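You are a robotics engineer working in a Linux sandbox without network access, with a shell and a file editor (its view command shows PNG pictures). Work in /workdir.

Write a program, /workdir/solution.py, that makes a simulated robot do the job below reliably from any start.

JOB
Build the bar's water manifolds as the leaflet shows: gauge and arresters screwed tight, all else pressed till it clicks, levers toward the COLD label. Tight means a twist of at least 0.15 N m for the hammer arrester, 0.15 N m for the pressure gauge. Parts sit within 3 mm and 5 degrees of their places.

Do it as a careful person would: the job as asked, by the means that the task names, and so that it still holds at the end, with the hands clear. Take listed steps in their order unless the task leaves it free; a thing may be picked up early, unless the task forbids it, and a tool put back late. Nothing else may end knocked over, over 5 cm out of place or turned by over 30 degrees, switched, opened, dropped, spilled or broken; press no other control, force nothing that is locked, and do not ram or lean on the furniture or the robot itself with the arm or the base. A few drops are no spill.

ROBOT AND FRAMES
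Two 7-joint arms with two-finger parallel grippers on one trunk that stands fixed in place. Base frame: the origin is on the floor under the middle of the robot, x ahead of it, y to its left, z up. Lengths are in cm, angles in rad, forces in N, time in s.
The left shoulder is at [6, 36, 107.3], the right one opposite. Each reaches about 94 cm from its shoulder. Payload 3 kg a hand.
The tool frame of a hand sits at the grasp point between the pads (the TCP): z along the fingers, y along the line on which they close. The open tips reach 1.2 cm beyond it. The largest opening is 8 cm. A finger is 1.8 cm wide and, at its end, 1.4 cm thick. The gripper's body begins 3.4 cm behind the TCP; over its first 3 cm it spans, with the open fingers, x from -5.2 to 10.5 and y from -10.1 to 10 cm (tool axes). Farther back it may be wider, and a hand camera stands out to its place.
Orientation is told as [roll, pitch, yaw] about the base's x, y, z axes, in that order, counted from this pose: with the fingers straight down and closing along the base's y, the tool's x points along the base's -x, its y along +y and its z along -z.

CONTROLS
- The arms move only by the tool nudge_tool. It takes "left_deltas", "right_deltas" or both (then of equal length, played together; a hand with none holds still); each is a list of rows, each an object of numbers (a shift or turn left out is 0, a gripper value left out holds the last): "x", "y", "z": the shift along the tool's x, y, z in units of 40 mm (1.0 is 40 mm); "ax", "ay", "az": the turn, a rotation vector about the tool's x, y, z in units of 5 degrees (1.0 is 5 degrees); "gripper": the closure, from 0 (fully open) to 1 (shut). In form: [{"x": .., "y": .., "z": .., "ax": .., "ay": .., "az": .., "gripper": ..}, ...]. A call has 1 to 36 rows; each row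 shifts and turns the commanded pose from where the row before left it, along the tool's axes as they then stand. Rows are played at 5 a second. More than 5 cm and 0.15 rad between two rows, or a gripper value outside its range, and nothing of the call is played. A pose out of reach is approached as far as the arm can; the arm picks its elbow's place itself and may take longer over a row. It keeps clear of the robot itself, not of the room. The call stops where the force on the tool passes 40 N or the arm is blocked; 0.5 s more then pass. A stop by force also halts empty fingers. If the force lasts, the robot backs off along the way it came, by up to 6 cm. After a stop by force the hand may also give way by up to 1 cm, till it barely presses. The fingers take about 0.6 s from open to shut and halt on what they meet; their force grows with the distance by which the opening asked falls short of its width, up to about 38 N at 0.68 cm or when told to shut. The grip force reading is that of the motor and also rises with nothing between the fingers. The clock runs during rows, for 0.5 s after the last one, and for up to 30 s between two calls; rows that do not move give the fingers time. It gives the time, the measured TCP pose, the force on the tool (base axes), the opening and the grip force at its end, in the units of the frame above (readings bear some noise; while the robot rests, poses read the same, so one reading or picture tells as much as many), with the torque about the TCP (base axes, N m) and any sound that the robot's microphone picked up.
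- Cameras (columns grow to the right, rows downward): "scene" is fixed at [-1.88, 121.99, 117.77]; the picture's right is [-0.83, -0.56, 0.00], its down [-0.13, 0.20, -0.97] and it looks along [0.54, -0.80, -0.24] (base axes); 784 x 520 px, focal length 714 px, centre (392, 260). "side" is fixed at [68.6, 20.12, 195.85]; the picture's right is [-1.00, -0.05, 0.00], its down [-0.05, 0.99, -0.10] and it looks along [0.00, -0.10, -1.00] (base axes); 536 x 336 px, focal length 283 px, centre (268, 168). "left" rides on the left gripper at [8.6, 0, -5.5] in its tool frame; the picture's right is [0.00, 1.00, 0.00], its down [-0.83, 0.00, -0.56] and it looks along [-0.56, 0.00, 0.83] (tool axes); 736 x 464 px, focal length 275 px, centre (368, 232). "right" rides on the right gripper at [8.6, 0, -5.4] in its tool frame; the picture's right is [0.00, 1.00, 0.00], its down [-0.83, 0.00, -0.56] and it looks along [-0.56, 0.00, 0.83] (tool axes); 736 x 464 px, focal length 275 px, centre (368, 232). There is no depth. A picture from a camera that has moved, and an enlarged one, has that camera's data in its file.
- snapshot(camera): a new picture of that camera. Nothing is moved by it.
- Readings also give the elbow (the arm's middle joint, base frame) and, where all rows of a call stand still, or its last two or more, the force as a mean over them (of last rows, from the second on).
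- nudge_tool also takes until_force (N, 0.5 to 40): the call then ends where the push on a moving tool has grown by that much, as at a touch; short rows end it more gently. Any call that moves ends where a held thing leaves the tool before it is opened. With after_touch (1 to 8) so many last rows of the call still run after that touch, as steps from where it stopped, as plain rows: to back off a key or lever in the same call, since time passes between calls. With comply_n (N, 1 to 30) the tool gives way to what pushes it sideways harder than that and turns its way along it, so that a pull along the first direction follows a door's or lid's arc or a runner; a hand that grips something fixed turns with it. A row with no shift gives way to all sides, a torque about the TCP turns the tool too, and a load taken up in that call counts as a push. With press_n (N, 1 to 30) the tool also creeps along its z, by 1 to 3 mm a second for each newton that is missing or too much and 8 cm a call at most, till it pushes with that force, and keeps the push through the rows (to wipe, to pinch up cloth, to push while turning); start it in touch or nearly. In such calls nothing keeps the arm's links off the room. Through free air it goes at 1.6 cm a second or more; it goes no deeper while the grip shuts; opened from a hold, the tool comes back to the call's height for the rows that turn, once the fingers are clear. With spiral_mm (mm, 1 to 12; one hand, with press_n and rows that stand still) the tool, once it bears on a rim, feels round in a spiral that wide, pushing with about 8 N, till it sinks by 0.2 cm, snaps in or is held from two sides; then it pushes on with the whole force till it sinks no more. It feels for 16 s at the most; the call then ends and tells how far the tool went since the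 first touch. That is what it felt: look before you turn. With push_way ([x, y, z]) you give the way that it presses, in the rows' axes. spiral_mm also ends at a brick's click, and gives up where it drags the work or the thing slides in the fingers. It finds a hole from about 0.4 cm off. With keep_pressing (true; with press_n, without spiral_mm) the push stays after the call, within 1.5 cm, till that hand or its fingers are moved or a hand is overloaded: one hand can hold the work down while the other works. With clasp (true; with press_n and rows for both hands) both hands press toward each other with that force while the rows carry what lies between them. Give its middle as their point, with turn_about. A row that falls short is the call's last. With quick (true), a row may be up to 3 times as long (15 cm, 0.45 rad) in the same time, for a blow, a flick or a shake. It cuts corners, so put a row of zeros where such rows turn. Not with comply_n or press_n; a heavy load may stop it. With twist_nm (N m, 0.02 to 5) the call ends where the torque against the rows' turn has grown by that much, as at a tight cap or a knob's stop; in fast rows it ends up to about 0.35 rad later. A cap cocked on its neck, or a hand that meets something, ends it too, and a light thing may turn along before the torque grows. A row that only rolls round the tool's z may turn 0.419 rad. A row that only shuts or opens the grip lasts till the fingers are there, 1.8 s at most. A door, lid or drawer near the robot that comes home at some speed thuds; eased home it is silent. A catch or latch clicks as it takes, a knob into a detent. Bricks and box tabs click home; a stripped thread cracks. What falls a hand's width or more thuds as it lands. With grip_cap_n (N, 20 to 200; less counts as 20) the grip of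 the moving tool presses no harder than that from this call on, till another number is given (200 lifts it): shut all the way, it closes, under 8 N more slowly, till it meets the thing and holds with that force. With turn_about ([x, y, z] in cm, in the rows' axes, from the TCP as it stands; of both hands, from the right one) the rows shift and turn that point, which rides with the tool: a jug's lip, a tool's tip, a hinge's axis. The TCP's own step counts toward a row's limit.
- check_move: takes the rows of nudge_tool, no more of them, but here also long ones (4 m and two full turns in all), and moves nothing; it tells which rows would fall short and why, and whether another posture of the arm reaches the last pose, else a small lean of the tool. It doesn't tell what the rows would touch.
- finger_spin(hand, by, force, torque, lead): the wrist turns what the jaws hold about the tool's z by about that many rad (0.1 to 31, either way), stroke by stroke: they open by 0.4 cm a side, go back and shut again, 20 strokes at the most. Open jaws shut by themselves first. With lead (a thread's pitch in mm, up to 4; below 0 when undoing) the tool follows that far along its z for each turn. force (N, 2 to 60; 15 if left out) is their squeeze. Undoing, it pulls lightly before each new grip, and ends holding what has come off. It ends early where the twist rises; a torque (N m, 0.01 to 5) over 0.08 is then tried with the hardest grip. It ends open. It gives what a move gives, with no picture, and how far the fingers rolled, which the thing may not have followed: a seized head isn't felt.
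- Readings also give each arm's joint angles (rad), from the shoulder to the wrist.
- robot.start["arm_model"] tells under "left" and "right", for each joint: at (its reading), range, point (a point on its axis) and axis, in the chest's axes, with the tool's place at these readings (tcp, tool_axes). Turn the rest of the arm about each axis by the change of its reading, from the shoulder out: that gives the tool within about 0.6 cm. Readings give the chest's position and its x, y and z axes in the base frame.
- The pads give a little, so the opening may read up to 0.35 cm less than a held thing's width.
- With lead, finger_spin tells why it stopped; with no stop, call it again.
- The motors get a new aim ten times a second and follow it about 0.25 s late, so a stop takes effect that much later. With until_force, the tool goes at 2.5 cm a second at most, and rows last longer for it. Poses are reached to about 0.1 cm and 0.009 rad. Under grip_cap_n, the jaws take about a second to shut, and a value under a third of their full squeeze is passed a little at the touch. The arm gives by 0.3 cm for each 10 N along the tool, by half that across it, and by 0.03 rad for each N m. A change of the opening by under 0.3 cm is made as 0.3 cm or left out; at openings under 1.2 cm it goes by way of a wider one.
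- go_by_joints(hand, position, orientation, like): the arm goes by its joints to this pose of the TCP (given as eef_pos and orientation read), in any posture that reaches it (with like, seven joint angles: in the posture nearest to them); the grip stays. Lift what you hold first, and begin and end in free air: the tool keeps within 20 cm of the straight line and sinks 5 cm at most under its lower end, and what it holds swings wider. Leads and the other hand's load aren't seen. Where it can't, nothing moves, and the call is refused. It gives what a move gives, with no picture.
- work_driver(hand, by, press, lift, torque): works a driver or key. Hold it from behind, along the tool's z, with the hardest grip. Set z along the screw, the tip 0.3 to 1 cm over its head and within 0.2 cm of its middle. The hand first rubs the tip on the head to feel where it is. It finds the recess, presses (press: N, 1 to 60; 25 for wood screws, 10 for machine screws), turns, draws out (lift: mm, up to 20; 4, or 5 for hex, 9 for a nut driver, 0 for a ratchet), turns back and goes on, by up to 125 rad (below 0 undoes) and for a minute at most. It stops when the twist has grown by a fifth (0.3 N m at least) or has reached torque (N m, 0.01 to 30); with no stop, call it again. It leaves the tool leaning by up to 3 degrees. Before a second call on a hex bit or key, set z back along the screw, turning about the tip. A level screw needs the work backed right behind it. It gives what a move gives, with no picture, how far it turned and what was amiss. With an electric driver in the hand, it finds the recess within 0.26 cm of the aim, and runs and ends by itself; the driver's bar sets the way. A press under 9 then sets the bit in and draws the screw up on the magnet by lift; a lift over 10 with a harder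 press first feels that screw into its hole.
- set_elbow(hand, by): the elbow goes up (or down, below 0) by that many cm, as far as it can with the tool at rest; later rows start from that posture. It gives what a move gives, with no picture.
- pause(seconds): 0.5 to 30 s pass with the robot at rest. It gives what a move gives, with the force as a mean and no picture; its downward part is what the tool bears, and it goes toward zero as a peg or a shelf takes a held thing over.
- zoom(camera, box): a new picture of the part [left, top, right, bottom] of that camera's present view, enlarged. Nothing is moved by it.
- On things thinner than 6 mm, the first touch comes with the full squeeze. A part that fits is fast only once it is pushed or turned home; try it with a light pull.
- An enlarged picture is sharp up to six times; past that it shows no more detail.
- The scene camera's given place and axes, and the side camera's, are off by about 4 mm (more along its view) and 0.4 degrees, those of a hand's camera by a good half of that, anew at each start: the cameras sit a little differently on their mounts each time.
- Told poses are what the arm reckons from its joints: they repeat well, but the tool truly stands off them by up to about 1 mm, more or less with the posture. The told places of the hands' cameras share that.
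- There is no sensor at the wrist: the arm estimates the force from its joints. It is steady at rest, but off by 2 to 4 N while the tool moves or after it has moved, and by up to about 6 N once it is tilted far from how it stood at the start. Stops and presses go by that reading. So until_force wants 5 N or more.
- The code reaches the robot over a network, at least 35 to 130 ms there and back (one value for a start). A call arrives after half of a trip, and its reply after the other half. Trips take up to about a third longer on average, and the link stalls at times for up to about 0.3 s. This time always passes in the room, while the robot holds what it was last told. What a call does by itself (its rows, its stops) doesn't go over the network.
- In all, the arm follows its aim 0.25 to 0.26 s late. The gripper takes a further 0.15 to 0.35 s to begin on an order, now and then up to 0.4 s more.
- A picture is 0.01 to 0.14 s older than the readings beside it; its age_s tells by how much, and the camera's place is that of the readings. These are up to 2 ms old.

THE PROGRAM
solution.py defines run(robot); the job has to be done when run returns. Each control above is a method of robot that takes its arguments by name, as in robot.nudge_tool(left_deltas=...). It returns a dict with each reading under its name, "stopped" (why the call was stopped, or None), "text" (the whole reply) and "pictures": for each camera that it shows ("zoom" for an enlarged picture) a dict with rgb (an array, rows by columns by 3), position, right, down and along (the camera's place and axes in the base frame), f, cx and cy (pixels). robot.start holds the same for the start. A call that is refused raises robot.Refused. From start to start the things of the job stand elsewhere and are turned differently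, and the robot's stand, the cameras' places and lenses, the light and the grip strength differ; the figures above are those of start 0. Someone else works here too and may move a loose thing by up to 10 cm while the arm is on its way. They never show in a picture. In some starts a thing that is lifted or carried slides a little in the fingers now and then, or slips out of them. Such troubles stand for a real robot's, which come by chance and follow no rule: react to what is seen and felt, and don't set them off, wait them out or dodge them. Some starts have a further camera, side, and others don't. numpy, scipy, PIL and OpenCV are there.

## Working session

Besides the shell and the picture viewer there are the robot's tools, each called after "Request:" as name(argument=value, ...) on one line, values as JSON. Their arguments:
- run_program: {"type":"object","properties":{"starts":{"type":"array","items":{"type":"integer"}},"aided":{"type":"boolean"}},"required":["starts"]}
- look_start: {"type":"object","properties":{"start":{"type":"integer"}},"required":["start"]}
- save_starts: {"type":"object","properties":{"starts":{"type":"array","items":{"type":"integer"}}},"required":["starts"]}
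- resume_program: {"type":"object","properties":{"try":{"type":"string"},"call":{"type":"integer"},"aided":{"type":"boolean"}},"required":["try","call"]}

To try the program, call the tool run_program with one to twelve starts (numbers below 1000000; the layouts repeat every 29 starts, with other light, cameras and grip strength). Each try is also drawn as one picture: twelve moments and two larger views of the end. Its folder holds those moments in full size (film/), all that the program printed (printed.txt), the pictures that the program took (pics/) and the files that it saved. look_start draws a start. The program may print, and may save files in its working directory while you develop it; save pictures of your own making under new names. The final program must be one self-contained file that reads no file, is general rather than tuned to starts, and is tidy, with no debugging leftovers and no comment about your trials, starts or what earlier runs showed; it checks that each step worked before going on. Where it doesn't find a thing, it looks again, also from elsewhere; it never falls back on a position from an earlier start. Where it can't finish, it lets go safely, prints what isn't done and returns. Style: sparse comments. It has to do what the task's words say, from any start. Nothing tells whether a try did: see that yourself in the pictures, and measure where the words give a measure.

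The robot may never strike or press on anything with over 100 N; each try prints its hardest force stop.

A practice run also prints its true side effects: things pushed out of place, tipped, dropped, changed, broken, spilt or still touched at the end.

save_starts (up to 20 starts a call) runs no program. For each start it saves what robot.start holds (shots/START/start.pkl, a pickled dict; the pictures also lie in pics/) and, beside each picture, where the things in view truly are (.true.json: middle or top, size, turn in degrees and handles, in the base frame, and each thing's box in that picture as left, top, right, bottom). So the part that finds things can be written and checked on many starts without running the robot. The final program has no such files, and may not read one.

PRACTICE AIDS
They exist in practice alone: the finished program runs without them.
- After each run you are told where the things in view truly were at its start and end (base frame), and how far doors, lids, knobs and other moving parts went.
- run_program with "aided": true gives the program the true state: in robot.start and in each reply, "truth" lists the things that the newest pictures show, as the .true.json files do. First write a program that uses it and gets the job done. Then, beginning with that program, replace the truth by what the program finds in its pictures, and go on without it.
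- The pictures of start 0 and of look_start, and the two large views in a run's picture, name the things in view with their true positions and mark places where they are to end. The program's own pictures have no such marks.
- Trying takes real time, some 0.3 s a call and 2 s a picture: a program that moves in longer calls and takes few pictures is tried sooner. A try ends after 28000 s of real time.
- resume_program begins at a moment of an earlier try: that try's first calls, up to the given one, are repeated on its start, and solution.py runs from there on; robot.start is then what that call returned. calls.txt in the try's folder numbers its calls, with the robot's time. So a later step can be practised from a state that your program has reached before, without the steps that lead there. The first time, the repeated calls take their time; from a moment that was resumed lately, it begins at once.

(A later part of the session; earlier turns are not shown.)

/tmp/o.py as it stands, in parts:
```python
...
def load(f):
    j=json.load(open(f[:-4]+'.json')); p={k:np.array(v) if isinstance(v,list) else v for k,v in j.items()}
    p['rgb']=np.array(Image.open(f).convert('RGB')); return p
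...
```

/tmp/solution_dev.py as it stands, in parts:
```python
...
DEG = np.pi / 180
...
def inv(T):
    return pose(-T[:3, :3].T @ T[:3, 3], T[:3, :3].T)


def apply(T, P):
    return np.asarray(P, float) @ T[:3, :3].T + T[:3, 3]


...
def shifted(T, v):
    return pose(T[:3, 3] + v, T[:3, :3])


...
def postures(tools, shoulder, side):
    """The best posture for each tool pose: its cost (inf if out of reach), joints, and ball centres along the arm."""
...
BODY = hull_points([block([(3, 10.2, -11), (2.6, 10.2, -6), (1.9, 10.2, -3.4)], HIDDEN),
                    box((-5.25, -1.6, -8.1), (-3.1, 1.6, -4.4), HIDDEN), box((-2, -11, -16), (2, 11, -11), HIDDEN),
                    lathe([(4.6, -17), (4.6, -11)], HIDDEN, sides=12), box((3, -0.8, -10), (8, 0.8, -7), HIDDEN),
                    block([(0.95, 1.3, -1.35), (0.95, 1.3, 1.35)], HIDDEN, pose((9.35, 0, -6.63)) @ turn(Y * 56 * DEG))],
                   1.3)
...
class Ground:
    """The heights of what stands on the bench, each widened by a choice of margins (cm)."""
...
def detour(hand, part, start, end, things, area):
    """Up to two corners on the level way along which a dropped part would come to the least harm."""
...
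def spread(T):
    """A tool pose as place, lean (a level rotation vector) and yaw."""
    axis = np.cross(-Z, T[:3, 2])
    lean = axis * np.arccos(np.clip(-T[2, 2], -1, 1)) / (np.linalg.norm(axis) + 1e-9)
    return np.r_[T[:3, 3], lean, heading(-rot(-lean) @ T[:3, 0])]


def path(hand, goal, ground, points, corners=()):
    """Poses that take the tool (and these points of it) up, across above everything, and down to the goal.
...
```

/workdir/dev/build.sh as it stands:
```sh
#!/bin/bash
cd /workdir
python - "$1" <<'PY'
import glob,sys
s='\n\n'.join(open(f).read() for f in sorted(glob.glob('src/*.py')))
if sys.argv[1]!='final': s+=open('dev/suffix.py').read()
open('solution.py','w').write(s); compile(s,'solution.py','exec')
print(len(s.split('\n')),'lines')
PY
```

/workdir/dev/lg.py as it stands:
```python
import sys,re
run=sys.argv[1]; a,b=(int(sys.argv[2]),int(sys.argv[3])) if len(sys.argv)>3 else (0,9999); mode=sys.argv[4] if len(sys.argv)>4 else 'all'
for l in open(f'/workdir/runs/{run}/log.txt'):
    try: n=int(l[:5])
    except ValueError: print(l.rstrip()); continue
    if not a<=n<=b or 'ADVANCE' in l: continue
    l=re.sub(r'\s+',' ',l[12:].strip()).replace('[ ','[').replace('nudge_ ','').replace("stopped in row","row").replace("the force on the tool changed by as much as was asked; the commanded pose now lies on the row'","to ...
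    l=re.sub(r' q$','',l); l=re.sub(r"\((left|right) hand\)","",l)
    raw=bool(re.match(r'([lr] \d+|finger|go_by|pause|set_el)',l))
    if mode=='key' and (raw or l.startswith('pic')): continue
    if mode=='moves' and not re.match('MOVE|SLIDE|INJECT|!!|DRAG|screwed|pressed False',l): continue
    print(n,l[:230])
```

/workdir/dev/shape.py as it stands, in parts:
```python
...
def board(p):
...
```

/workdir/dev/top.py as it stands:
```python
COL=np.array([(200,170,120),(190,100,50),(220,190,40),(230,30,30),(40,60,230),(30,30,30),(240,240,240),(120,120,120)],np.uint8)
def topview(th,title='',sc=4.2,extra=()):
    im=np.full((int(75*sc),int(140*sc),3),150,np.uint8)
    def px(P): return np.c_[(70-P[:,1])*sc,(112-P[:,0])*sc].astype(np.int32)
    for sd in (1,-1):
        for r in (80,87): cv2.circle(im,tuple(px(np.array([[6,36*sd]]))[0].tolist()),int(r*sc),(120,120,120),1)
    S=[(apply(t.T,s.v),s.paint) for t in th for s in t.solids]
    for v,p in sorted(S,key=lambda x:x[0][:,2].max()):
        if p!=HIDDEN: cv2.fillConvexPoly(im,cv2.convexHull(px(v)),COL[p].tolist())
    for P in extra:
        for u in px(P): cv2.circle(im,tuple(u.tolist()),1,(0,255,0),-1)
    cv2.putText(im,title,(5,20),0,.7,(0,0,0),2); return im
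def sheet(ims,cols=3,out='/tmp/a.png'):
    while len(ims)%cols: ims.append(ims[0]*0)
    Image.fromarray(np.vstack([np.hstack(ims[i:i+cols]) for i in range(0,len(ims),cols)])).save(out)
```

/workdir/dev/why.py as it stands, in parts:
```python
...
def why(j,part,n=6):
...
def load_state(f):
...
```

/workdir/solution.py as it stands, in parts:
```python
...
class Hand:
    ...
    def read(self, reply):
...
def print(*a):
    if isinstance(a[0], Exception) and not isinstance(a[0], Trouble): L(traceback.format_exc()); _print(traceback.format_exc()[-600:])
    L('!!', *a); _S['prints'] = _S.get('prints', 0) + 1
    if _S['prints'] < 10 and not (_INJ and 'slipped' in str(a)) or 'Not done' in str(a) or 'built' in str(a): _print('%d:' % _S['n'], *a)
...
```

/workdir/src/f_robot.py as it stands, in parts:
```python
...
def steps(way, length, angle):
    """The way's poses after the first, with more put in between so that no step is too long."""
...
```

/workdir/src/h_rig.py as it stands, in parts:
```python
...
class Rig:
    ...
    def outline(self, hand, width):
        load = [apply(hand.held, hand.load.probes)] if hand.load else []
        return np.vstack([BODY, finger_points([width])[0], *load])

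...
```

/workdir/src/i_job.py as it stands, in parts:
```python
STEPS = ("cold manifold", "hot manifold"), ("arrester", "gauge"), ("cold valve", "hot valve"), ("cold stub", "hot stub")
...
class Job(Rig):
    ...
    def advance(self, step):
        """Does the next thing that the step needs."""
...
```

```bash
cd /workdir; cat src/a_geo.py; cat src/e_find.py
```

```text
from collections import namedtuple
from contextlib import suppress
from copy import copy
from functools import lru_cache
from itertools import islice, product

import cv2
import numpy as np
from scipy import ndimage
from scipy.spatial.transform import Rotation

X, Y, Z = np.eye(3)
DOWN = np.diag([-1.0, 1.0, -1.0])
DEG = np.pi / 180


def unit(v):
    return v / np.linalg.norm(v, axis=-1, keepdims=True)


def rot(v):
    return cv2.Rodrigues(np.asarray(v, float))[0]


def rotvec(R):
    return Rotation.from_matrix(R).as_rotvec()


def pose(p=(0, 0, 0), R=None):
    T = np.eye(4)
    T[:3, 3] = p
    if R is not None:
        T[:3, :3] = R
    return T


def turn(v):
    return pose(R=rot(v))


def flat(x, y, z, yaw):
    return pose((x, y, z), rot(Z * yaw))


def inv(T):
    return pose(-T[:3, :3].T @ T[:3, 3], T[:3, :3].T)


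def apply(T, P):
    return np.asarray(P, float) @ T[:3, :3].T + T[:3, 3]


def apply_each(poses, P):
    return P @ poses[:, :3, :3].transpose(0, 2, 1) + poses[:, None, :3, 3]


def shifted(T, v):
    return pose(T[:3, 3] + v, T[:3, :3])


def nudged(T, x):
    """T shifted by x[:3] and turned about its own origin by x[3:], both in the parent's axes."""
    return pose(T[:3, 3] + x[:3], rot(x[3:6]) @ T[:3, :3])


def gap(A, B):
    return np.linalg.norm(A[:3, 3] - B[:3, 3]), np.linalg.norm(rotvec(A[:3, :3].T @ B[:3, :3]))


def near(A, B, distance, angle):
    return np.all(np.less(gap(A, B), (distance, angle * DEG)))


def between(A, B, s):
    return nudged(A, s * np.r_[B[:3, 3] - A[:3, 3], rotvec(B[:3, :3] @ A[:3, :3].T)])


def wrap(a):
    return (a + np.pi) % (2 * np.pi) - np.pi


def heading(v):
    return np.arctan2(v[1], v[0])


class Solid:
    """A convex solid lofted through rings of points."""

    def __init__(self, rings, paint, at=np.eye(4)):
        self.rings = rings = apply(at, np.array(rings, float))
        m, k = rings.shape[:2]
        self.paint, self.v = paint, rings.reshape(-1, 3)
        self.centre = self.v.mean(0)
        self.radius = np.linalg.norm(self.v - self.centre, axis=1).max()
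        i, j = np.divmod(np.arange((m - 1) * k), k)
        nxt = i * k + (j + 1) % k
        corners = np.vstack([np.c_[i * k + j, nxt, nxt + k], [0, k // 3, 2 * k // 3],
                             np.array([0, k // 3, 2 * k // 3]) + (m - 1) * k])
        a, b, c = self.v[corners.T]
        n = unit(np.cross(b - a, c - a))
        self.n = n * np.sign(((a - self.centre) * n).sum(1))[:, None]
        self.d = (self.n * a).sum(1)
        along = np.c_[i * k + j, i * k + j + k, i * k + j, i * k + (j - 1) % k]
        i, j = np.divmod(np.arange(m * k), k)
        sides = (m - 1) * k
        around = np.c_[i * k + j, i * k + (j + 1) % k, np.where(i == 0, sides, (i - 1) * k + j),
                       np.where(i == m - 1, sides + 1, i * k + j)]
        self.edges = np.vstack([along, around])
        self.sharp = np.r_[np.full(len(along), k <= 8), np.ones(len(around), bool)]

    def hit(self, origin, rays):
        out = np.full(len(rays), np.inf)
        to = self.centre - origin
        near = np.flatnonzero(to @ to - (rays @ to) ** 2 < self.radius ** 2)
        if len(near):
            slope = rays[near] @ self.n.T
            t = (self.d - self.n @ origin) / np.where(slope == 0, 1e-12, slope)
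            enter = np.where(slope < 0, t, -np.inf).max(1)
            leave = np.where(slope >= 0, t, np.inf).min(1)
            out[near] = np.where((enter < leave) & (enter > 0), enter, np.inf)
        return out


def lathe(profile, paint, at=np.eye(4), sides=32):
    a = np.arange(sides) * 2 * np.pi / sides
    return Solid([np.c_[r * np.cos(a), r * np.sin(a), np.full(sides, z)] for r, z in profile], paint, at)


def block(profile, paint, at=np.eye(4)):
    return Solid([[(x, y, z), (-x, y, z), (-x, -y, z), (x, -y, z)] for x, y, z in profile], paint, at)


def box(lo, hi, paint):
    (x, y, z), mid = (np.array(hi) - lo) / 2, (np.array(hi) + lo) / 2
    return block([(x, y, -z), (x, y, z)], paint, pose(mid))
def scan(solids, T, pitch, ways):
    """The points and paints that parallel rays meet on the solids from each of these ways."""
    points, paints = [], []
    for way in unit(np.array(ways, float)):
        frame = rot(unit(np.cross(Z, way + (1e-6, 0, 0))) * np.arccos(way[2]))
        corners = apply(T, np.vstack([s.v for s in solids])) @ frame
        lo, hi = corners.min(0), corners.max(0)
        ticks = [np.linspace(a + 0.02, b - 0.02, int((b - a) / pitch) + 2) for a, b in zip(lo[:2], hi[:2])]
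        eye = frame @ ((lo + hi) / 2 + 3000 * Z)
        rays = unit(np.stack(np.meshgrid(*ticks, hi[2]), -1).reshape(-1, 3) @ frame.T - eye)
        depth, paint = cast([(solids, T)], eye, rays)
        points.append(eye + rays[depth < np.inf] * depth[depth < np.inf, None])
        paints.append(paint[depth < np.inf])
    return np.vstack(points), np.concatenate(paints)


def choose(points, paints, most, first=COPPER):
    order = np.random.default_rng(0).permutation(len(points))
    chosen = np.concatenate([order[paints[order] == p][:most] for p in range(first, DARK)])
    return points[chosen], paints[chosen]


@lru_cache
def surface(kind):
    points, paints = scan(SOLIDS[kind], np.eye(4), 0.25, [X, -X, Y, -Y, Z, -Z])
    return points, choose(points, paints, 90)[0]


class Thing:
    def __init__(self, kind, T=np.eye(4)):
        self.kind, self.family, self.solids, self.T = kind, kind.split()[-1], SOLIDS[kind], T
        self.cloud, self.probes = surface(kind)

    def at(self, T):
        other = copy(self)
        other.T = T
        return other

    def add(self, part, seat):
        self.solids = self.solids + [Solid(s.rings, s.paint, seat) for s in part.solids]
        self.cloud = np.vstack([self.cloud, apply(seat, part.cloud)])
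        self.probes = np.vstack([self.probes, apply(seat, part.probes[::3])])

    def middle(self):
        return apply(self.T, self.cloud.mean(0))


def scene_of(things):
    return [(t.solids, t.T) for t in things]


def on_bench(T, x):
    return nudged(T, np.array([x[0], x[1], 0, 0, 0, x[2]]))


class Evidence:
    """For level grids above the bench: how much the pictures agree that each cell bears a paint."""

    def __init__(self, views, lo, hi, cell):
        self.lo, self.cell, self.views, self.levels = np.array(lo), cell, views, {}
        self.shape = np.ceil((hi - self.lo) / cell).astype(int)
        self.open = [np.ones(v.size[::-1], np.uint8) for v in views]
        for view, mask in zip(views, self.open):
            for solids, T in view.hiders:
                for s in solids:
                    cv2.fillConvexPoly(mask, cv2.convexHull(view.project(apply(T, s.v))[0].astype(np.int32)), 0)

    def blend(self, images, z):
        cells = np.moveaxis(np.indices(self.shape), 0, 2) * self.cell + self.lo
        cells, total, count = np.dstack([cells, np.full(self.shape, z)]).astype(np.float32), 0.012, 0.1
        for view, mask, image in zip(self.views, self.open, images):
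            uv, depth = view.project(cells)
            weight = sample(mask, uv) * view.inside(uv) * np.clip(depth, 0, 1) * (30 / np.maximum(depth, 30)) ** 2
            total, count = total + weight * sample(image, uv) / 255, count + weight
        return (total / count).astype(np.float32)

    def layer(self, paint, z):
        if (paint, z) not in self.levels:
            self.levels[paint, z] = self.blend([view.like[paint] for view in self.views], z)
        return self.levels[paint, z]

    def bare_bench(self):
        wood = self.blend([view.wood * np.uint8(255) for view in self.views], BENCH) > 0.55
        return np.argwhere(ndimage.binary_opening(wood, np.ones((12, 12)))) * self.cell + self.lo

    def poses(self, thing, rest):
        """The likeliest (score, pose) of a thing that rests this way."""
        if thing.kind == "leaflet":
            points, paints = scan(thing.solids, rest, self.cell, [Z])
            low = points[:, 2] < BENCH + 3
            points, paints = choose(points[low], paints[low], 200, WOOD)
        else:
            ways = [Z] + [2 * Z + d for d in (X, -X, Y, -Y)]
            points, paints = choose(*scan(thing.solids, rest, self.cell, ways), 32)
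        middle = np.r_[(points.min(0) + points.max(0))[:2] / 2, 0]
        points = points - middle
        radius = np.linalg.norm(points[:, :2], axis=1).max()
        pad, (rows, columns) = int(radius / self.cell) + 2, self.shape
        keys = list(zip(paints, np.round((points[:, 2] - 0.2) / self.cell) * self.cell))
        layers = {key: np.pad(self.layer(*key), pad) for key in set(keys)}
        yaws = np.linspace(0, 2 * np.pi, int(np.clip(4 * radius / self.cell, 4, 150)), endpoint=False)
        yaws = yaws[np.cos(yaws) > 0.6] if thing.kind == "leaflet" else yaws
        best, best_yaw = np.zeros(self.shape, np.float32), np.zeros(self.shape)
        for yaw in yaws:
            sums = {paint: np.zeros_like(best) for paint in set(paints)}
            for key, (i, j, _) in zip(keys, np.round(points @ rot(Z * yaw).T / self.cell).astype(int) + pad):
                sums[key[0]] += layers[key][i:i + rows, j:j + columns]
            score = np.prod([total / np.sum(paints == paint) + 0.05 for paint, total in sums.items()], 0)
            best_yaw[score > best] = yaw
            best = np.maximum(best, score)
        best = best ** (1 / len(sums))
        peaks = np.argwhere((best == ndimage.maximum_filter(best, 7)) & (best > 0.22))
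        peaks = sorted(map(tuple, peaks), key=lambda p: -best[p])[:16]
        return [(best[p], flat(*self.lo + np.array(p) * self.cell, 0, best_yaw[p]) @ pose(-middle) @ rest) for p in peaks]


def agreement(thing, views, others):
    """How well the pictures show the thing's paints where it should be seen, and how much of it is in view."""
    points = apply(thing.T, thing.probes)
    total, count = np.zeros(8), np.zeros(8)
    for view in views:
        uv = view.project(points)[0]
        uv = uv[view.inside(uv)]
        if len(uv):
            rays, eye = view.rays(uv), view.T[:3, 3]
            depth, paint = cast(scene_of([thing]), eye, rays)
            shown = (depth < cast(scene_of(others) + view.hiders, eye, rays)[0]) & (paint < DARK) & (paint > WOOD)
            u, v = np.round(uv[shown]).astype(int).T
            weight = np.minimum(1, 30 / depth[shown]) ** 2
            total += np.bincount(paint[shown], weight * view.like[paint[shown], v, u] / 255, 8)
            count += np.bincount(paint[shown], weight, 8)
    weight = np.minimum(count, 30)
    return weight @ (total / (count + 1e-9)) / (weight.sum() + 1e-9), count.sum() / len(points)


def lever_turn(valve, views, others):
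    """How far a valve has to be turned about its axis for the lever to be where the pictures show it."""
    angles, paint = wrap(np.arange(36) * 10 * DEG), valve.solids[-1].paint
    lever = np.array(list(product((-0.3, 0, 0.3), (1.95, 2.35), np.linspace(-1.5, 1.5, 9))))
    points = apply_each(np.array([valve.T @ turn(Z * a) for a in angles]), lever)
    scene, gain = [(valve.solids[:-2], valve.T), *scene_of(others)], 0
    for view in views:
        uv, rays = view.project(points)[0], (points - view.T[:3, 3]).reshape(-1, 3)
        depth, behind = cast(scene + view.hiders, view.T[:3, 3], unit(rays))
        shown = ((np.linalg.norm(rays, axis=1) < depth) & (behind != paint)).reshape(36, -1) & view.inside(uv)
        gain = gain + np.mean(shown * (sample(view.like[paint], uv) / 255 - 0.4), 1) / len(views)
    gain = ndimage.gaussian_filter1d(gain, 1, mode="wrap")
    return angles[gain.argmax()] if gain.max() > gain[0] + 0.12 else 0


def overlaps(thing, others):
    for other in others:
        points = apply(inv(other.T) @ thing.T, thing.probes)
        if np.mean(np.any([(points @ s.n.T < s.d + 0.2).all(1) for s in other.solids], 0)) > 0.15:
            return True
    return False


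def fit_thing(thing, views, others, sigma, reach, move):
    """Like fit, with the arrester's nut tried in several turns."""
    found = []
    for spin in np.arange(4 if thing.kind == "arrester" else 1) * 15 * DEG:
        T, share, count = fit(thing.solids, thing.T @ turn(Z * spin), views, sigma, reach, scene_of(others), move)
        found.append((T @ turn(-Z * spin), share, count))
    return max(found, key=lambda f: f[1])


def settle(thing, views, others, sigma=(1, 1, 0.2), move=on_bench):
    """The thing shifted to where the pictures show it, and a score that is over 1 where it clearly stands."""
    T, quality, _ = fit_thing(thing, views, others, sigma, 0.8, move)
    likely, seen = agreement(thing.at(T), views, others)
    return thing.at(T), (likely + quality / 2) * (seen > 0.12)


def search(thing, evidence, others, rests, count=1):
    """Up to count things like this one that the pictures show clear of the others, each with its score."""
    guesses = sorted((g for rest in rests for g in evidence.poses(thing, rest)), key=lambda g: -g[0])
    guesses = (thing.at(T) for _, T in guesses if not overlaps(thing.at(T), others))
    found = [settle(guess, evidence.views, others) for guess in islice(guesses, count + 3)
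             if agreement(guess, evidence.views, others)[0] > 0.25]
    kept = []
    for guess, score in sorted(found, key=lambda f: -f[1]):
        if not overlaps(guess, [t for t, _ in kept]):
            kept.append((guess, score))
    return kept[:count]


@lru_cache
def aspects(kind):
    """Directions all round a part, and from each some points in sight with their paints and weights."""
    z = np.linspace(-0.99, 0.99, 120)
    ways = np.c_[np.sqrt(1 - z * z) * np.cos(2.4 * np.arange(120)), np.sqrt(1 - z * z) * np.sin(2.4 * np.arange(120)), z]
    table, rng = [], np.random.default_rng(0)
    for way in ways:
        points, paints = scan(SOLIDS[kind], np.eye(4), 0.3, [way])
        share = (paints < DARK) / np.sqrt(np.bincount(paints)[paints])
        i = np.searchsorted(np.cumsum(share), (np.arange(48) + rng.random(48)) / 48 * share.sum())
        table.append((points[i], paints[i], share.sum() / 48))
    points, paints, weight = map(np.array, zip(*table))
    return ways, points, paints, weight / weight.mean() / 48


class Surprise:
    """Where a picture shows paints that the known things on the bench do not account for."""

    def __init__(self, view, others, on_the_bench):
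        self.view, eye, like = view, view.T[:3, 3], view.like[:, ::2, ::2] / np.float32(255)
        rays = view.rays(np.indices(like.shape[:0:-1]).T.reshape(-1, 2) * 2)
        depth, paint = cast(scene_of(others) + view.hiders, eye, rays)
        bench = on_the_bench(eye + rays * ((BENCH - eye[2]) / np.minimum(rays[:, 2:], -0.01)))
        paint = np.where((depth < np.inf) | bench, paint, HIDDEN).reshape(like.shape[1:])
        self.depth = depth.reshape(paint.shape)
        expected = [ndimage.maximum_filter(np.isin(paint, (p, WHITE, HIDDEN)), 5) for p in range(len(like))]
        self.gain = like * ~np.array(expected) - 0.5 * (1 - like)

    def at(self, points, paints):
        uv, depth = self.view.project(points)
        shown = self.view.inside(uv)
        u, v = np.moveaxis(uv * shown[..., None] / 2 + 0.5, -1, 0).astype(int)
        shown &= np.linalg.norm(points - self.view.T[:3, 3], axis=-1) < self.depth[v, u]
        return shown * self.gain[paints, v, u] * np.minimum(1, 30 / depth) ** 2

    def support(self, kind, poses):
        ways, points, paints, weight = aspects(kind)
        i = (np.einsum("ni,nij->nj", self.view.T[:3, 3] - poses[:, :3, 3], poses[:, :3, :3]) @ ways.T).argmax(1)
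        return self.at(apply_each(poses, points[i]), paints[i]).sum(1) * weight[i]


def hunt(thing, surprises, others, lo, hi):
    """Poses of any kind (tilted, on top of other things) in which the part may lie, each with its score."""
    def jolted(poses, pivots, shift, angle):
        R = Rotation.from_rotvec(rng.normal(size=(len(poses), 3)) * angle).as_matrix()
        out, at = poses.copy(), apply_each(poses, pivots[:, None])[:, 0]
        out[:, :3, :3] = R @ poses[:, :3, :3]
        out[:, :3, 3] += at - apply_each(out, pivots[:, None])[:, 0] + rng.normal(size=at.shape) * shift
        return out

    def support(poses):
        sunk = np.maximum(0, BENCH - 0.3 - apply_each(poses, thing.probes[::8])[..., 2].min(1))
        return sum(s.support(thing.kind, poses) for s in surprises) - sunk

    rng, (_, points, paints, _) = np.random.default_rng(len(surprises)), aspects(thing.kind)
    cells = np.mgrid[lo[0]:hi[0]:0.8, lo[1]:hi[1]:0.8, BENCH + 0.8:BENCH + 15:0.8].reshape(3, -1).T
    seeds = {p: cells[np.argsort(-sum(s.at(cells, p) for s in surprises))[:400]] for p in np.unique(paints)}
    k = rng.integers(paints.size, size=8000)
    pivots, rests = points.reshape(-1, 3)[k], RESTS[thing.family]
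    poses = np.array([turn(Z * yaw) @ rests[i % len(rests)] for i, yaw in enumerate(rng.random(len(k)) * 2 * np.pi)])
    poses[:, :3, 3] += [seeds[p][rng.integers(400)] for p in paints.flat[k]] - apply_each(poses, pivots[:, None])[:, 0]
    poses = jolted(poses, pivots, 0.3, rng.random((len(k), 1)) ** 2)
    reach = np.ptp(thing.cloud, axis=0).max()
    for size, count in zip(np.geomspace(1.2, 0.1, 20), np.geomspace(200, 20, 20).astype(int)):
        poses = poses[np.argsort(-support(poses))[:count]]
        tried = np.repeat(poses, 24, 0)
        tried = jolted(tried, rng.choice(thing.probes, len(tried)), size * rng.random((len(tried), 1)) * 0.6,
                       size * np.where(rng.random((len(tried), 1)) < 0.8, 2 / reach, 0.8))
        tried[::24] = poses
        poses = tried.reshape(count, 24, 4, 4)[np.arange(count), support(tried).reshape(count, 24).argmax(1)]
    scores, kept = support(poses), []
    for i in np.argsort(-scores):
        if scores[i] > max(0.2, 0.6 * scores.max()) and not any(near(poses[i], T, 1, 25) for T in kept):
            kept.append(poses[i])
    views = [s.view for s in surprises]
    return [settle(thing.at(T), views, others, (0.5, 0.5, 0.5, 0.15, 0.15, 0.15), nudged) for T in kept[:4]]


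def calibrate(views, things):
    """Fits both cameras' true seats (views: a list for each) along with the places of the things that they show."""
    every = [(k, v) for k, own in enumerate(views) for v in own]
    start, x = [t.T for t in things], np.zeros(12 + 3 * len(things))
    sigma = np.r_[np.tile([0.2, 0.2, 0.3, 0.005, 0.005, 0.005], 2), np.tile([1, 1, 0.1], len(things))]

    def unpack(x):
        return [nudged(np.eye(4), m) for m in x[:12].reshape(2, 6)], [on_bench(T, d) for T, d in zip(start, x[12:].reshape(-1, 3))]

    def residual(x):
        mounts, poses = unpack(x)
        cameras = {v: v.told @ mounts[k] for k, v in every}
        return np.concatenate([misfit(f, poses[i], v, cameras[v]) for i, v, f in found])

    for reach in 0.7, 0.35, 0.2:
        found = [(i, v, match(t.solids, t.T, v, reach, scene_of(things[:i] + things[i + 1:])))
                 for i, t in enumerate(things) for _, v in every]
        found = [f for f in found if len(f[2][0]) > 15]
        x = solve(residual, weights([f for _, _, f in found]), x, sigma, reach * 0.5, 3)
        mounts, poses = unpack(x)
        for k, v in every:
            v.T = v.told @ mounts[k]
        for thing, T in zip(things, poses):
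            thing.T = T
    return mounts
```

```bash
cd /workdir; dev/build.sh final; awk 'length>120{print FILENAME":"FNR": "length}' src/*.py; python - <<'E'
import ast,re,collections
s=open('/workdir/solution.py').read(); t=ast.parse(s)
words=collections.Counter(re.findall(r'[A-Za-z_]\w*',s))
for n in ast.walk(t):
    if isinstance(n,(ast.FunctionDef,ast.ClassDef)) and words[n.name]<2: print('unused def',n.name)
    if isinstance(n,ast.Name) and isinstance(n.ctx,ast.Store) and words[n.id]<2: print('unused name',n.id)
    if isinstance(n,ast.Attribute) and isinstance(n.ctx,ast.Store) and words[n.attr]<2: print('unused attr',n.attr)
    if isinstance(n,(ast.Import,ast.ImportFrom)):
        for a in n.names:
            if words[a.asname or a.name]<2: print('unused import',a.name)
    if isinstance(n,ast.FunctionDef):
        loads={x.id for x in ast.walk(n) if isinstance(x,ast.Name) and isinstance(x.ctx,ast.Load)}
        for x in ast.walk(n):
            if isinstance(x,ast.Name) and isinstance(x.ctx,ast.Store) and x.id not in loads and x.id!='_': print('unused local',n.name,x.id)
        for a in n.args.args:
            if a.arg not in loads and a.arg not in('self','_'): print('unused arg',n.name,a.arg)
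E
python dev/press.py 'runs/035*/log.txt' valve | tail -5;python dev/press.py 'runs/035*/log.txt' stub | tail -3;  python dev/lg.py 035_start50 50 62 all | cut -c1-170
```

```text
2016 lines
src/d_parts.py:58: 124
src/e_find.py:114: 122
src/e_find.py:192: 121
src/e_find.py:273: 131
src/g_plan.py:22: 121
src/g_plan.py:81: 121
src/g_plan.py:321: 121
src/g_plan.py:431: 129
src/h_rig.py:150: 123
src/h_rig.py:165: 121
src/h_rig.py:217: 126
src/i_job.py:77: 123
src/i_job.py:218: 125
unused local find own
unused local find own
unused arg screw goal
54 plain ok; heights [0.56   0.6    0.67   1.15   1.2275 1.2735 1.3   ] presses [ 0  0  0 52  2] spiral 12.0 [0.61 0.62 0.65 0.67 0.58 0.71 0.63 0.61 0.6  0.6  0.6  0.61]
54 plain ok; heights [0.09   0.12   0.14   0.16   0.18   0.2235 0.25  ] presses [ 0  0  0 54] spiral 0.0 []
50 l 21 [54.2, 7.8, 84.23] F [0.0, 0.3, 0.3] w 8.01 q [0.34 0.4 0.18 2.19 -0.14 0.56 0.81]
51 pic 19 left
51 locate board [1.16] [70.46 10.81 74.93] moved [-1.14 0.83 0. ] 4.9 TRUE [-0.07 0.1 0.05] tilt 0/0
51 locate cold manifold [1.13] [54.51 7.82 76.47] moved [0.03 0.06 0. ] 0.1 TRUE [-0.11 0.08 0. ] tilt 0/0
52 l 4 [54.53, 7.88, 83.36] F [-0.6, 0.0, 0.3] w 3.11
53 l 9 {uf: 9} [54.47, 7.87, 79.36] F [-0.1, 0.5, -0.3] w 3.11 q [0.37 0.52 0.15 2.16 -0.17 0.47 0.83]
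54 l 1 [54.46, 7.87, 79.36] F [-0.7, 1.6, 1.0] w 1.58
55 l 1 [54.45, 7.8, 79.92] F [0.7, 0.8, -4.8] w 1.58
56 l 1 [54.48, 7.85, 80.83] F [-0.5, 0.7, -4.3] w 1.58
57 l 11 [67.66, 9.95, 82.64] F [-0.2, 1.0, -4.0] w 1.58 q [0.25 0.7 0.17 1.72 -0.15 0.74 0.51]
58 pic 20 left
58 in hand 0.71x458 [-0.02 -0.01 -0.01] [0.11 -0.08 0.06] TRUE [-0.07 0.07 -0. ] tilt 0/0
59 l 4 {uf: 10} [67.61, 9.93, 81.86] F [0.6, 0.4, -2.1] w 1.58
60 l 7 {uf: 5} [67.59, 9.92, 81.86] F [0.3, 0.0, -2.8] w 1.58 q STOP row 3 : touchs line, as far along as th
60 lower: height 0.72
60 !! something is in the way under the cold manifold
61 l 11 [53.94, 8.06, 80.81] F [-0.6, 0.1, -4.0] w 1.58 q [0.34 0.48 0.18 2.19 -0.18 0.49 0.65]
62 pic 21 left
62 in hand 0.75x466 [0.01 -0.01 -0.01] [-0.02 -0.1 0.06] TRUE [-0.06 0.06 0. ] tilt 0/0
```

```bash
cd /workdir; python dev/lg.py 035_start50 28 100 key | cut -c1-190; python dev/lg.py 035_start50 36 50 all | cut -c1-190
```

```text
31 find gauge [0.98, 0.63, 0.47, 0.59] [[51.8, -13.7, 76.2]]
31 find arrester [1.14, 1.16, 0.43, 0.44, 0.45] [[62.8, -12.0, 75.3], [65.0, -26.6, 75.3]]
31 find cold valve [1.04, 1.03, 1.12, 0.6, 0.62, 0.49] [[87.2, 44.2, 75.2], [60.3, 50.6, 75.2], [68.3, 39.4, 75.2]]
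31 find hot valve [1.11, 1.04, 1.1, 0.65, 0.62, 0.57] [[57.9, 32.6, 75.2], [69.3, 53.8, 75.2], [63.5, 40.6, 75.2]]
31 mounts [(array([0.11, 0.11, -0.09]), array([0.27, 0.04, -0.01])), (array([-0.08, -0.19, 0.35]), array([-0.08, -0.29, -0.08]))]
31 MOVE left hot manifold [85.05 13.26 75.8 ] -> [69.2 61.51 75.8 ] lean 30>30 skew 0 cost 10.8
34 locate hot manifold [1.26] [85.07 13.3 75.8 ] moved [0.02 0.04 0. ] 0.0 TRUE [-0.09 0.01 0. ] tilt 90/90
41 in hand 0.26x209 0.75x215 [0.02 -0.02 0.08] [-0.2 13.61 -0.13] TRUE [-0.02 0.09 0.02] tilt 77/77
43 in hand 0.32x212 0.76x294 [-0.13 -0.01 0.03] [-0.02 13.08 -0.14] TRUE [0.02 0.06 0.02] tilt 77/77
45 in hand 0.69x298 [-0.01 -0.01 0. ] [0. 0.32 -0.02] TRUE [-0. -0.02 0.02] tilt 90/90
47 lower: height 0.41
49 MOVE left cold manifold [54.48 7.77 76.47] -> [67.61 9.94 75.8 ] lean 0>0 skew 0 cost 0.0
51 locate board [1.16] [70.46 10.81 74.93] moved [-1.14 0.83 0. ] 4.9 TRUE [-0.07 0.1 0.05] tilt 0/0
51 locate cold manifold [1.13] [54.51 7.82 76.47] moved [0.03 0.06 0. ] 0.1 TRUE [-0.11 0.08 0. ] tilt 0/0
58 in hand 0.71x458 [-0.02 -0.01 -0.01] [0.11 -0.08 0.06] TRUE [-0.07 0.07 -0. ] tilt 0/0
60 lower: height 0.72
60 !! something is in the way under the cold manifold
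62 in hand 0.75x466 [0.01 -0.01 -0.01] [-0.02 -0.1 0.06] TRUE [-0.06 0.06 0. ] tilt 0/0
64 lower: height 0.06
66 MOVE left cold manifold [53.98 7.96 76.47] -> [66.49 10.42 75.8 ] lean 0>0 skew 0 cost 0.0
68 locate cold manifold [1.07] [53.96 7.93 76.47] moved [-0.02 -0.03 0. ] 0.2 TRUE [-0.06 0.07 0. ] tilt 0/0
75 in hand 0.76x437 [-0.02 -0.02 0. ] [0.18 -0.06 -0.04] TRUE [-0.02 0.01 -0.01] tilt 0/0
75 locate board [1.34] [70.41 10.8 74.93] moved [-0.05 -0.01 0. ] 0.0 TRUE [-0.02 0.12 0.05] tilt 0/0
77 lower: height 0.19
77 entered: height 0.19 off [-0.11 0.04]
86 !! the cold manifold has to go the other way round
88 in hand 0.72x461 [-0.02 -0. -0.05] [0.17 -0.48 -0.06] TRUE [0.05 -0. 0.05] tilt 0/0
90 lower: height -0.01
92 MOVE right cold manifold [53.94 8.06 76.47] -> [66.44 10.41 75.8 ] lean 0>0 skew 0 cost 0.5
95 locate cold manifold [0.16, 1.12, 0.82, 0.89, 0.44] [51.74 17.54 76.47] moved [-2.21 9.48 0. ] 0.3 TRUE [-0.04 0.16 0. ] tilt 0/0
95 !! the cold manifold has been moved
95 MOVE left cold manifold [51.74 17.54 76.47] -> [66.44 10.41 75.8 ] lean 0>0 skew 0 cost 0.5
98 locate cold manifold [1.08] [51.76 17.61 76.47] moved [0.02 0.07 0. ] 0.0 TRUE [-0.06 0.09 0. ] tilt 0/0
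36 l 9 {uf: 9} [88.39, 15.7, 76.27] F [-0.2, -1.1, 0.1] w 3.08 q [0.05 1.31 0.33 0.95 -0.83 0.49 -2.4 ]
37 l 1 [88.39, 15.69, 76.3] F [-1.6, -1.5, -0.3] w 1.53
38 l 1 [88.4, 15.71, 76.93] F [-0.6, -1.4, -2.8] w 1.53
39 l 1 [88.42, 15.77, 77.88] F [0.7, -0.6, -0.9] w 1.53
40 l 28 [63.54, 67.38, 77.58] F [0.7, 2.5, 2.0] w 1.53 q [-0.25 0.75 -0.22 1.85 -0.78 0.47 -1.28]
41 pic 16 left
41 in hand 0.26x209 0.75x215 [0.02 -0.02 0.08] [-0.2 13.61 -0.13] TRUE [-0.02 0.09 0.02] tilt 77/77
42 l 5 [63.62, 67.4, 77.78] F [-0.1, 0.8, -3.4] w 1.53
43 pic 17 left
43 in hand 0.32x212 0.76x294 [-0.13 -0.01 0.03] [-0.02 13.08 -0.14] TRUE [0.02 0.06 0.02] tilt 77/77
44 l 5 [63.73, 67.51, 77.9] F [-0.2, 1.0, -3.5] w 1.53
45 pic 18 left
45 in hand 0.69x298 [-0.01 -0.01 0. ] [0. 0.32 -0.02] TRUE [-0. -0.02 0.02] tilt 90/90
46 l 4 {uf: 10} [63.65, 67.47, 76.97] F [0.2, 0.0, -3.0] w 1.53
47 l 7 {uf: 5} [63.66, 67.5, 76.82] F [-0.1, 0.5, -3.7] w 1.53 q STOP row 4 : touchs line, as far along as th
47 lower: height 0.41
48 l 1 [63.66, 67.5, 76.85] F [-0.2, 0.0, -0.4] w 3.03
49 l 3 [63.65, 67.51, 81.33] F [0.3, 0.5, -0.9] w 3.03
49 MOVE left cold manifold [54.48 7.77 76.47] -> [67.61 9.94 75.8 ] lean 0>0 skew 0 cost 0.0
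50 l 21 [54.2, 7.8, 84.23] F [0.0, 0.3, 0.3] w 8.01 q [0.34 0.4 0.18 2.19 -0.14 0.56 0.81]
```

```bash
cd /workdir; cat dev/t_state.py | head -30; python dev/lg.py 035_start50 31 36 all | cut -c1-190; ls runs/035_start50/film | head -3
```

```text
import sys; _b=sys.argv[1:]; sys.argv=sys.argv[:1]
exec(open('/workdir/dev/why.py').read().split("if __name__")[0])
for a in _b:
    run,n=a.split(':'); j=load_state(f'/workdir/runs/{run}/state_{n}.pkl'); t=time.time(); j.build()
    print(a,'moves',j.n,'%.0fs'%(time.time()-t),{a:len(b) for a,b in j.open.items() if b} or 'DONE','|',', '.join(j.log),flush=True)
31 pic 14 left
31 find gauge [0.98, 0.63, 0.47, 0.59] [[51.8, -13.7, 76.2]]
31 find arrester [1.14, 1.16, 0.43, 0.44, 0.45] [[62.8, -12.0, 75.3], [65.0, -26.6, 75.3]]
31 find cold valve [1.04, 1.03, 1.12, 0.6, 0.62, 0.49] [[87.2, 44.2, 75.2], [60.3, 50.6, 75.2], [68.3, 39.4, 75.2]]
31 find hot valve [1.11, 1.04, 1.1, 0.65, 0.62, 0.57] [[57.9, 32.6, 75.2], [69.3, 53.8, 75.2], [63.5, 40.6, 75.2]]
31 mounts [(array([0.11, 0.11, -0.09]), array([0.27, 0.04, -0.01])), (array([-0.08, -0.19, 0.35]), array([-0.08, -0.29, -0.08]))]
31 MOVE left hot manifold [85.05 13.26 75.8 ] -> [69.2 61.51 75.8 ] lean 30>30 skew 0 cost 10.8
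32 l 36 [88.45, 15.68, 84.13] F [1.1, -1.1, -0.5] w 8.01 q [0.01 1.13 0.38 1.09 -0.82 0.54 -2.41]
33 l 2 [88.42, 15.67, 81.26] F [0.0, -1.1, 0.1] w 8.01
34 pic 15 left
34 locate hot manifold [1.26] [85.07 13.3 75.8 ] moved [0.02 0.04 0. ] 0.0 TRUE [-0.09 0.01 0. ] tilt 90/90
35 l 4 [88.43, 15.68, 80.27] F [-0.5, -0.5, -1.0] w 3.08
36 l 9 {uf: 9} [88.39, 15.7, 76.27] F [-0.2, -1.1, 0.1] w 3.08 q [0.05 1.31 0.33 0.95 -0.83 0.49 -2.4 ]
00_0s.png
01_57s.png
02_90s.png
```

```bash
cd /workdir; sed -n 1,40p dev/why.py | cut -c1-220; sed -n 1,60p dev/t_sim.py | cut -c1-200
```

```text
import sys
_a=sys.argv[1:]; sys.argv=sys.argv[:1]
exec(open('/workdir/dev/t_sim.py').read()); exec(open('/workdir/dev/top.py').read())
class Stop(Exception): pass
def why(j,part,n=6):
    things=j.others(part); bare,ground=Ground(things),Ground(things+[part]); rows=[]
    for poses, some in (variants(part), grips(part)), (variants(part)[:1], far_grips(part.family)):
        for T,g in product(poses,some):
            G=nudged(T@g.tool,np.r_[0,0,0,Z*g.skew])
            if not sensible(T@g.tool): continue
            for h in j.hands:
                c,q,b=postures(G[None],h.shoulder,h.side)
                if c[0]<np.inf:
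                    r=[bare.room(apply(G,finger_points([opening(g)])[0]),.25)-.1,ground.room(apply(G,BODY),.75)-.45,ground.arm_room(b)[0]-.5]
                    rows.append((min(r),h.name[0],'lean %.0f roll %.0f skew %.0f w %.1f strain %.1f'%(np.arccos(-G[2,2])/DEG,np.arcsin(G[2,1])/DEG,g.skew/DEG,g.width,c[0]),G[:3,3].round(1),np.round(r,1)))
    print(' ',part.kind,part.middle(),'dist',[round(float(distances(h,part.middle())),1) for h in j.hands],'reachable grips',len(rows))
    for r in sorted(rows,key=lambda r:-r[0])[:n]: print('    ',*r[1:])
def load_state(f):
    st=pickle.load(open(f,'rb')); j=SimJob(0); j.n=0
    j.things=[Thing(k,T) for k,T,_ in st['things']]
    j.strays={t for t,x in zip(j.things,st.get('strays',())) if x}
    j.leaflet,j.board,j.rack=(next(t for t in j.things if t.kind==k) for k in ('leaflet','board','rack'))
    j.area=np.unpackbits(st['area'])[:Ground.SHAPE[0]*Ground.SHAPE[1]].reshape(Ground.SHAPE)>0
    for k,idx in st['done'].items():
        for i in idx: j.board.add(Thing(k),SEATS[k][i])
        j.open[k]=[s for i,s in enumerate(SEATS[k]) if i not in idx]
    return j
if __name__=='__main__':
  ims=[]
  for s in _a:
    j=SimJob(int(s)) if s.isdigit() else load_state(s); j.n=0
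    def ub(parts,old=j.unblock):
        m=old(parts)
        if m: return m
        print(s,j.log)
        for p in parts: why(j,p)
        raise Stop
    j.unblock=ub
    try: j.build()
    except Stop: pass
exec(open('/workdir/dev/t_plan.py').read().split("if __name__")[0])
class SimJob(Job):
    def __init__(s,k):
        s.hands=[FH('left'),FH('right')]; s.lost=set(); s.strays=set(); s.things=world(k); s.leaflet,s.board=s.things[:2]; s.rack=[t for t in s.things if t.kind=='rack'][0]
        s.area=np.unpackbits(np.load(f'/workdir/dev/area{k}.npy'))[:460*740].reshape(Ground.SHAPE)>0; s.open={kind:list(v) for kind,v in SEATS.items()}; s.shunned=[]; s.log=[]
        for h in s.hands: h.load=None; h.width=8
    def survey(s): pass
    def perform(s,m):
        p=m.part; g=m.goal@inv(m.held); s.strays.discard(p)
        seats=s.open[p.kind]; d=[gap(s.board.T@x,m.goal)[0] for x in seats]
        tag='%s%s%s %.0f>%.0f'%(m.hand.name[0],':'+p.kind[0]+p.family[0],('~%.0f'%(m.grip.skew/DEG) if m.grip.skew else '')+('=' if m.grip.width>6 else '')+('/' if abs(m.grasp[2,1])>.1 and m.grasp[2,3
        if min(d)<1 and m.goal[2,3]>75.5:
            s.things.remove(p); s.board.add(p,seats.pop(int(np.argmin(d)))); tag+=' FIT'
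        else: p.T=m.goal; tag+=' up' if m.goal[2,2]>.9 else ' lay'
        if m.cost>2.5 or 'FIT' not in tag or '0>0' not in tag: s.log.append(tag+' %.1f'%m.cost)
        s.n+=1
    def slide(s,m): s.log.append('%s %s %s'%('PULL' if m.grip.width else 'PUSH',m.part.kind,(m.goal-m.part.T)[:2,3])); m.part.T=m.goal
    def drag(s,shift): s.board.T=shifted(s.board.T,shift); s.log.append('DRAG %s'%shift[:2])
def print(*a,_p=print,**k):
    if 'no way' not in str(a): _p(*a,**k)
np.seterr(invalid='ignore')
for k in map(int,sys.argv[1:]):
    j=SimJob(k); j.n=0; t=time.time(); j.build()
    print(k,'moves',j.n,'%.0fs'%(time.time()-t),{a:len(b) for a,b in j.open.items() if b} or 'DONE','|',', '.join(j.log),flush=True)
```

```bash
cd /workdir; cat > /tmp/rp.py <<'E'
import sys; sys.argv=sys.argv[:1]
exec(open('/workdir/dev/why.py').read().split("if __name__")[0])
j=load_state('/workdir/runs/035_start50/state_31.pkl')
m=pickle.load(open('/workdir/runs/035_start50/meas.pkl','rb'))[0]
class G(Exception): pass
def pf(mv): raise G(mv)
j.perform=pf
try: j.advance(STEPS[0])
except G as g: mv=g.args[0]
h=mv.hand; j.things.remove(mv.part); h.load=mv.part; h.held=mv.held; h.aim=h.pose=shifted(mv.grasp,Z*1.6); h.joints=np.array([0.05,1.31,0.33,0.95,-0.83,0.49,-2.4])
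goal=shifted(mv.goal@inv(mv.held),Z*1.5); print(h.aim[:3,3],goal[:3,3])
corners=detour(h,h.load,h.aim[:2,3],goal[:2,3],j.things,j.area); print(corners)
P=path(h,goal,Ground(j.things),j.outline(h,1.5),corners)
B=apply(j.board.T,j.board.cloud[::3])
from scipy.spatial import cKDTree
K=cKDTree(B)
for T in [h.aim]+steps([h.aim,*P],3.2,.14)[:12]:
    c=apply(T@h.held,mv.part.cloud); print(T[:3,3],'yaw %.0f'%(spread(T)[6]/DEG),'low %.1f'%c[:,2].min(),'dist %.1f'%K.query(c)[0].min(),'body %.1f'%K.query(apply(T,BODY))[0].min(), postures(T[None],h.shoulder,h.side)[1][0])
E
python /tmp/rp.py
```

```text
[88.48 15.61 77.9 ] [63.7  67.46 77.8 ]
[[85. 20.]
 [75. 60.]]
[88.48 15.61 77.9 ] yaw -179 low 75.6 dist 2.4 body 3.7 [ 0.31  1.23 -0.11  1.03 -0.15  0.38 -2.7 ]
[88.48 15.61 80.1 ] yaw -179 low 77.8 dist 3.2 body 5.7 [ 0.31  1.18 -0.1   1.08 -0.16  0.39 -2.7 ]
[88.48 15.61 80.1 ] yaw -179 low 77.8 dist 3.2 body 5.7 [ 0.31  1.18 -0.1   1.08 -0.16  0.39 -2.7 ]
[86.98 17.5  80.1 ] yaw -176 low 77.8 dist 2.2 body 5.6 [ 0.28  1.1  -0.08  1.21 -0.24  0.36 -2.6 ]
[85.48 19.39 80.25] yaw -172 low 78.0 dist 2.3 body 5.9 [ 0.28  1.03 -0.1   1.33 -0.23  0.33 -2.55]
[84.6  21.59 80.25] yaw -168 low 78.0 dist 2.3 body 6.0 [ 0.26  1.   -0.1   1.39 -0.25  0.33 -2.5 ]
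[84.02 23.94 80.25] yaw -165 low 78.0 dist 2.3 body 6.1 [ 0.23  0.97 -0.1   1.43 -0.27  0.34 -2.45]
[83.43 26.28 80.12] yaw -161 low 77.9 dist 2.2 body 6.1 [ 0.2   0.95 -0.09  1.47 -0.29  0.34 -2.4 ]
[82.84 28.62 79.94] yaw -158 low 77.8 dist 2.5 body 6.0 [ 0.17  0.93 -0.09  1.5  -0.31  0.35 -2.35]
[82.26 30.96 79.9 ] yaw -154 low 77.8 dist 2.7 body 6.1 [ 0.14  0.91 -0.09  1.53 -0.34  0.36 -2.3 ]
[81.67 33.31 79.78] yaw -151 low 77.7 dist 2.6 body 6.1 [ 0.11  0.89 -0.08  1.55 -0.36  0.37 -2.25]
[81.09 35.65 79.89] yaw -147 low 77.9 dist 2.7 body 6.8 [ 0.12  0.88 -0.13  1.58 -0.3   0.38 -2.25]
[80.5  37.99 79.89] yaw -143 low 77.9 dist 2.8 body 7.5 [ 0.09  0.87 -0.13  1.59 -0.33  0.39 -2.2 ]
```

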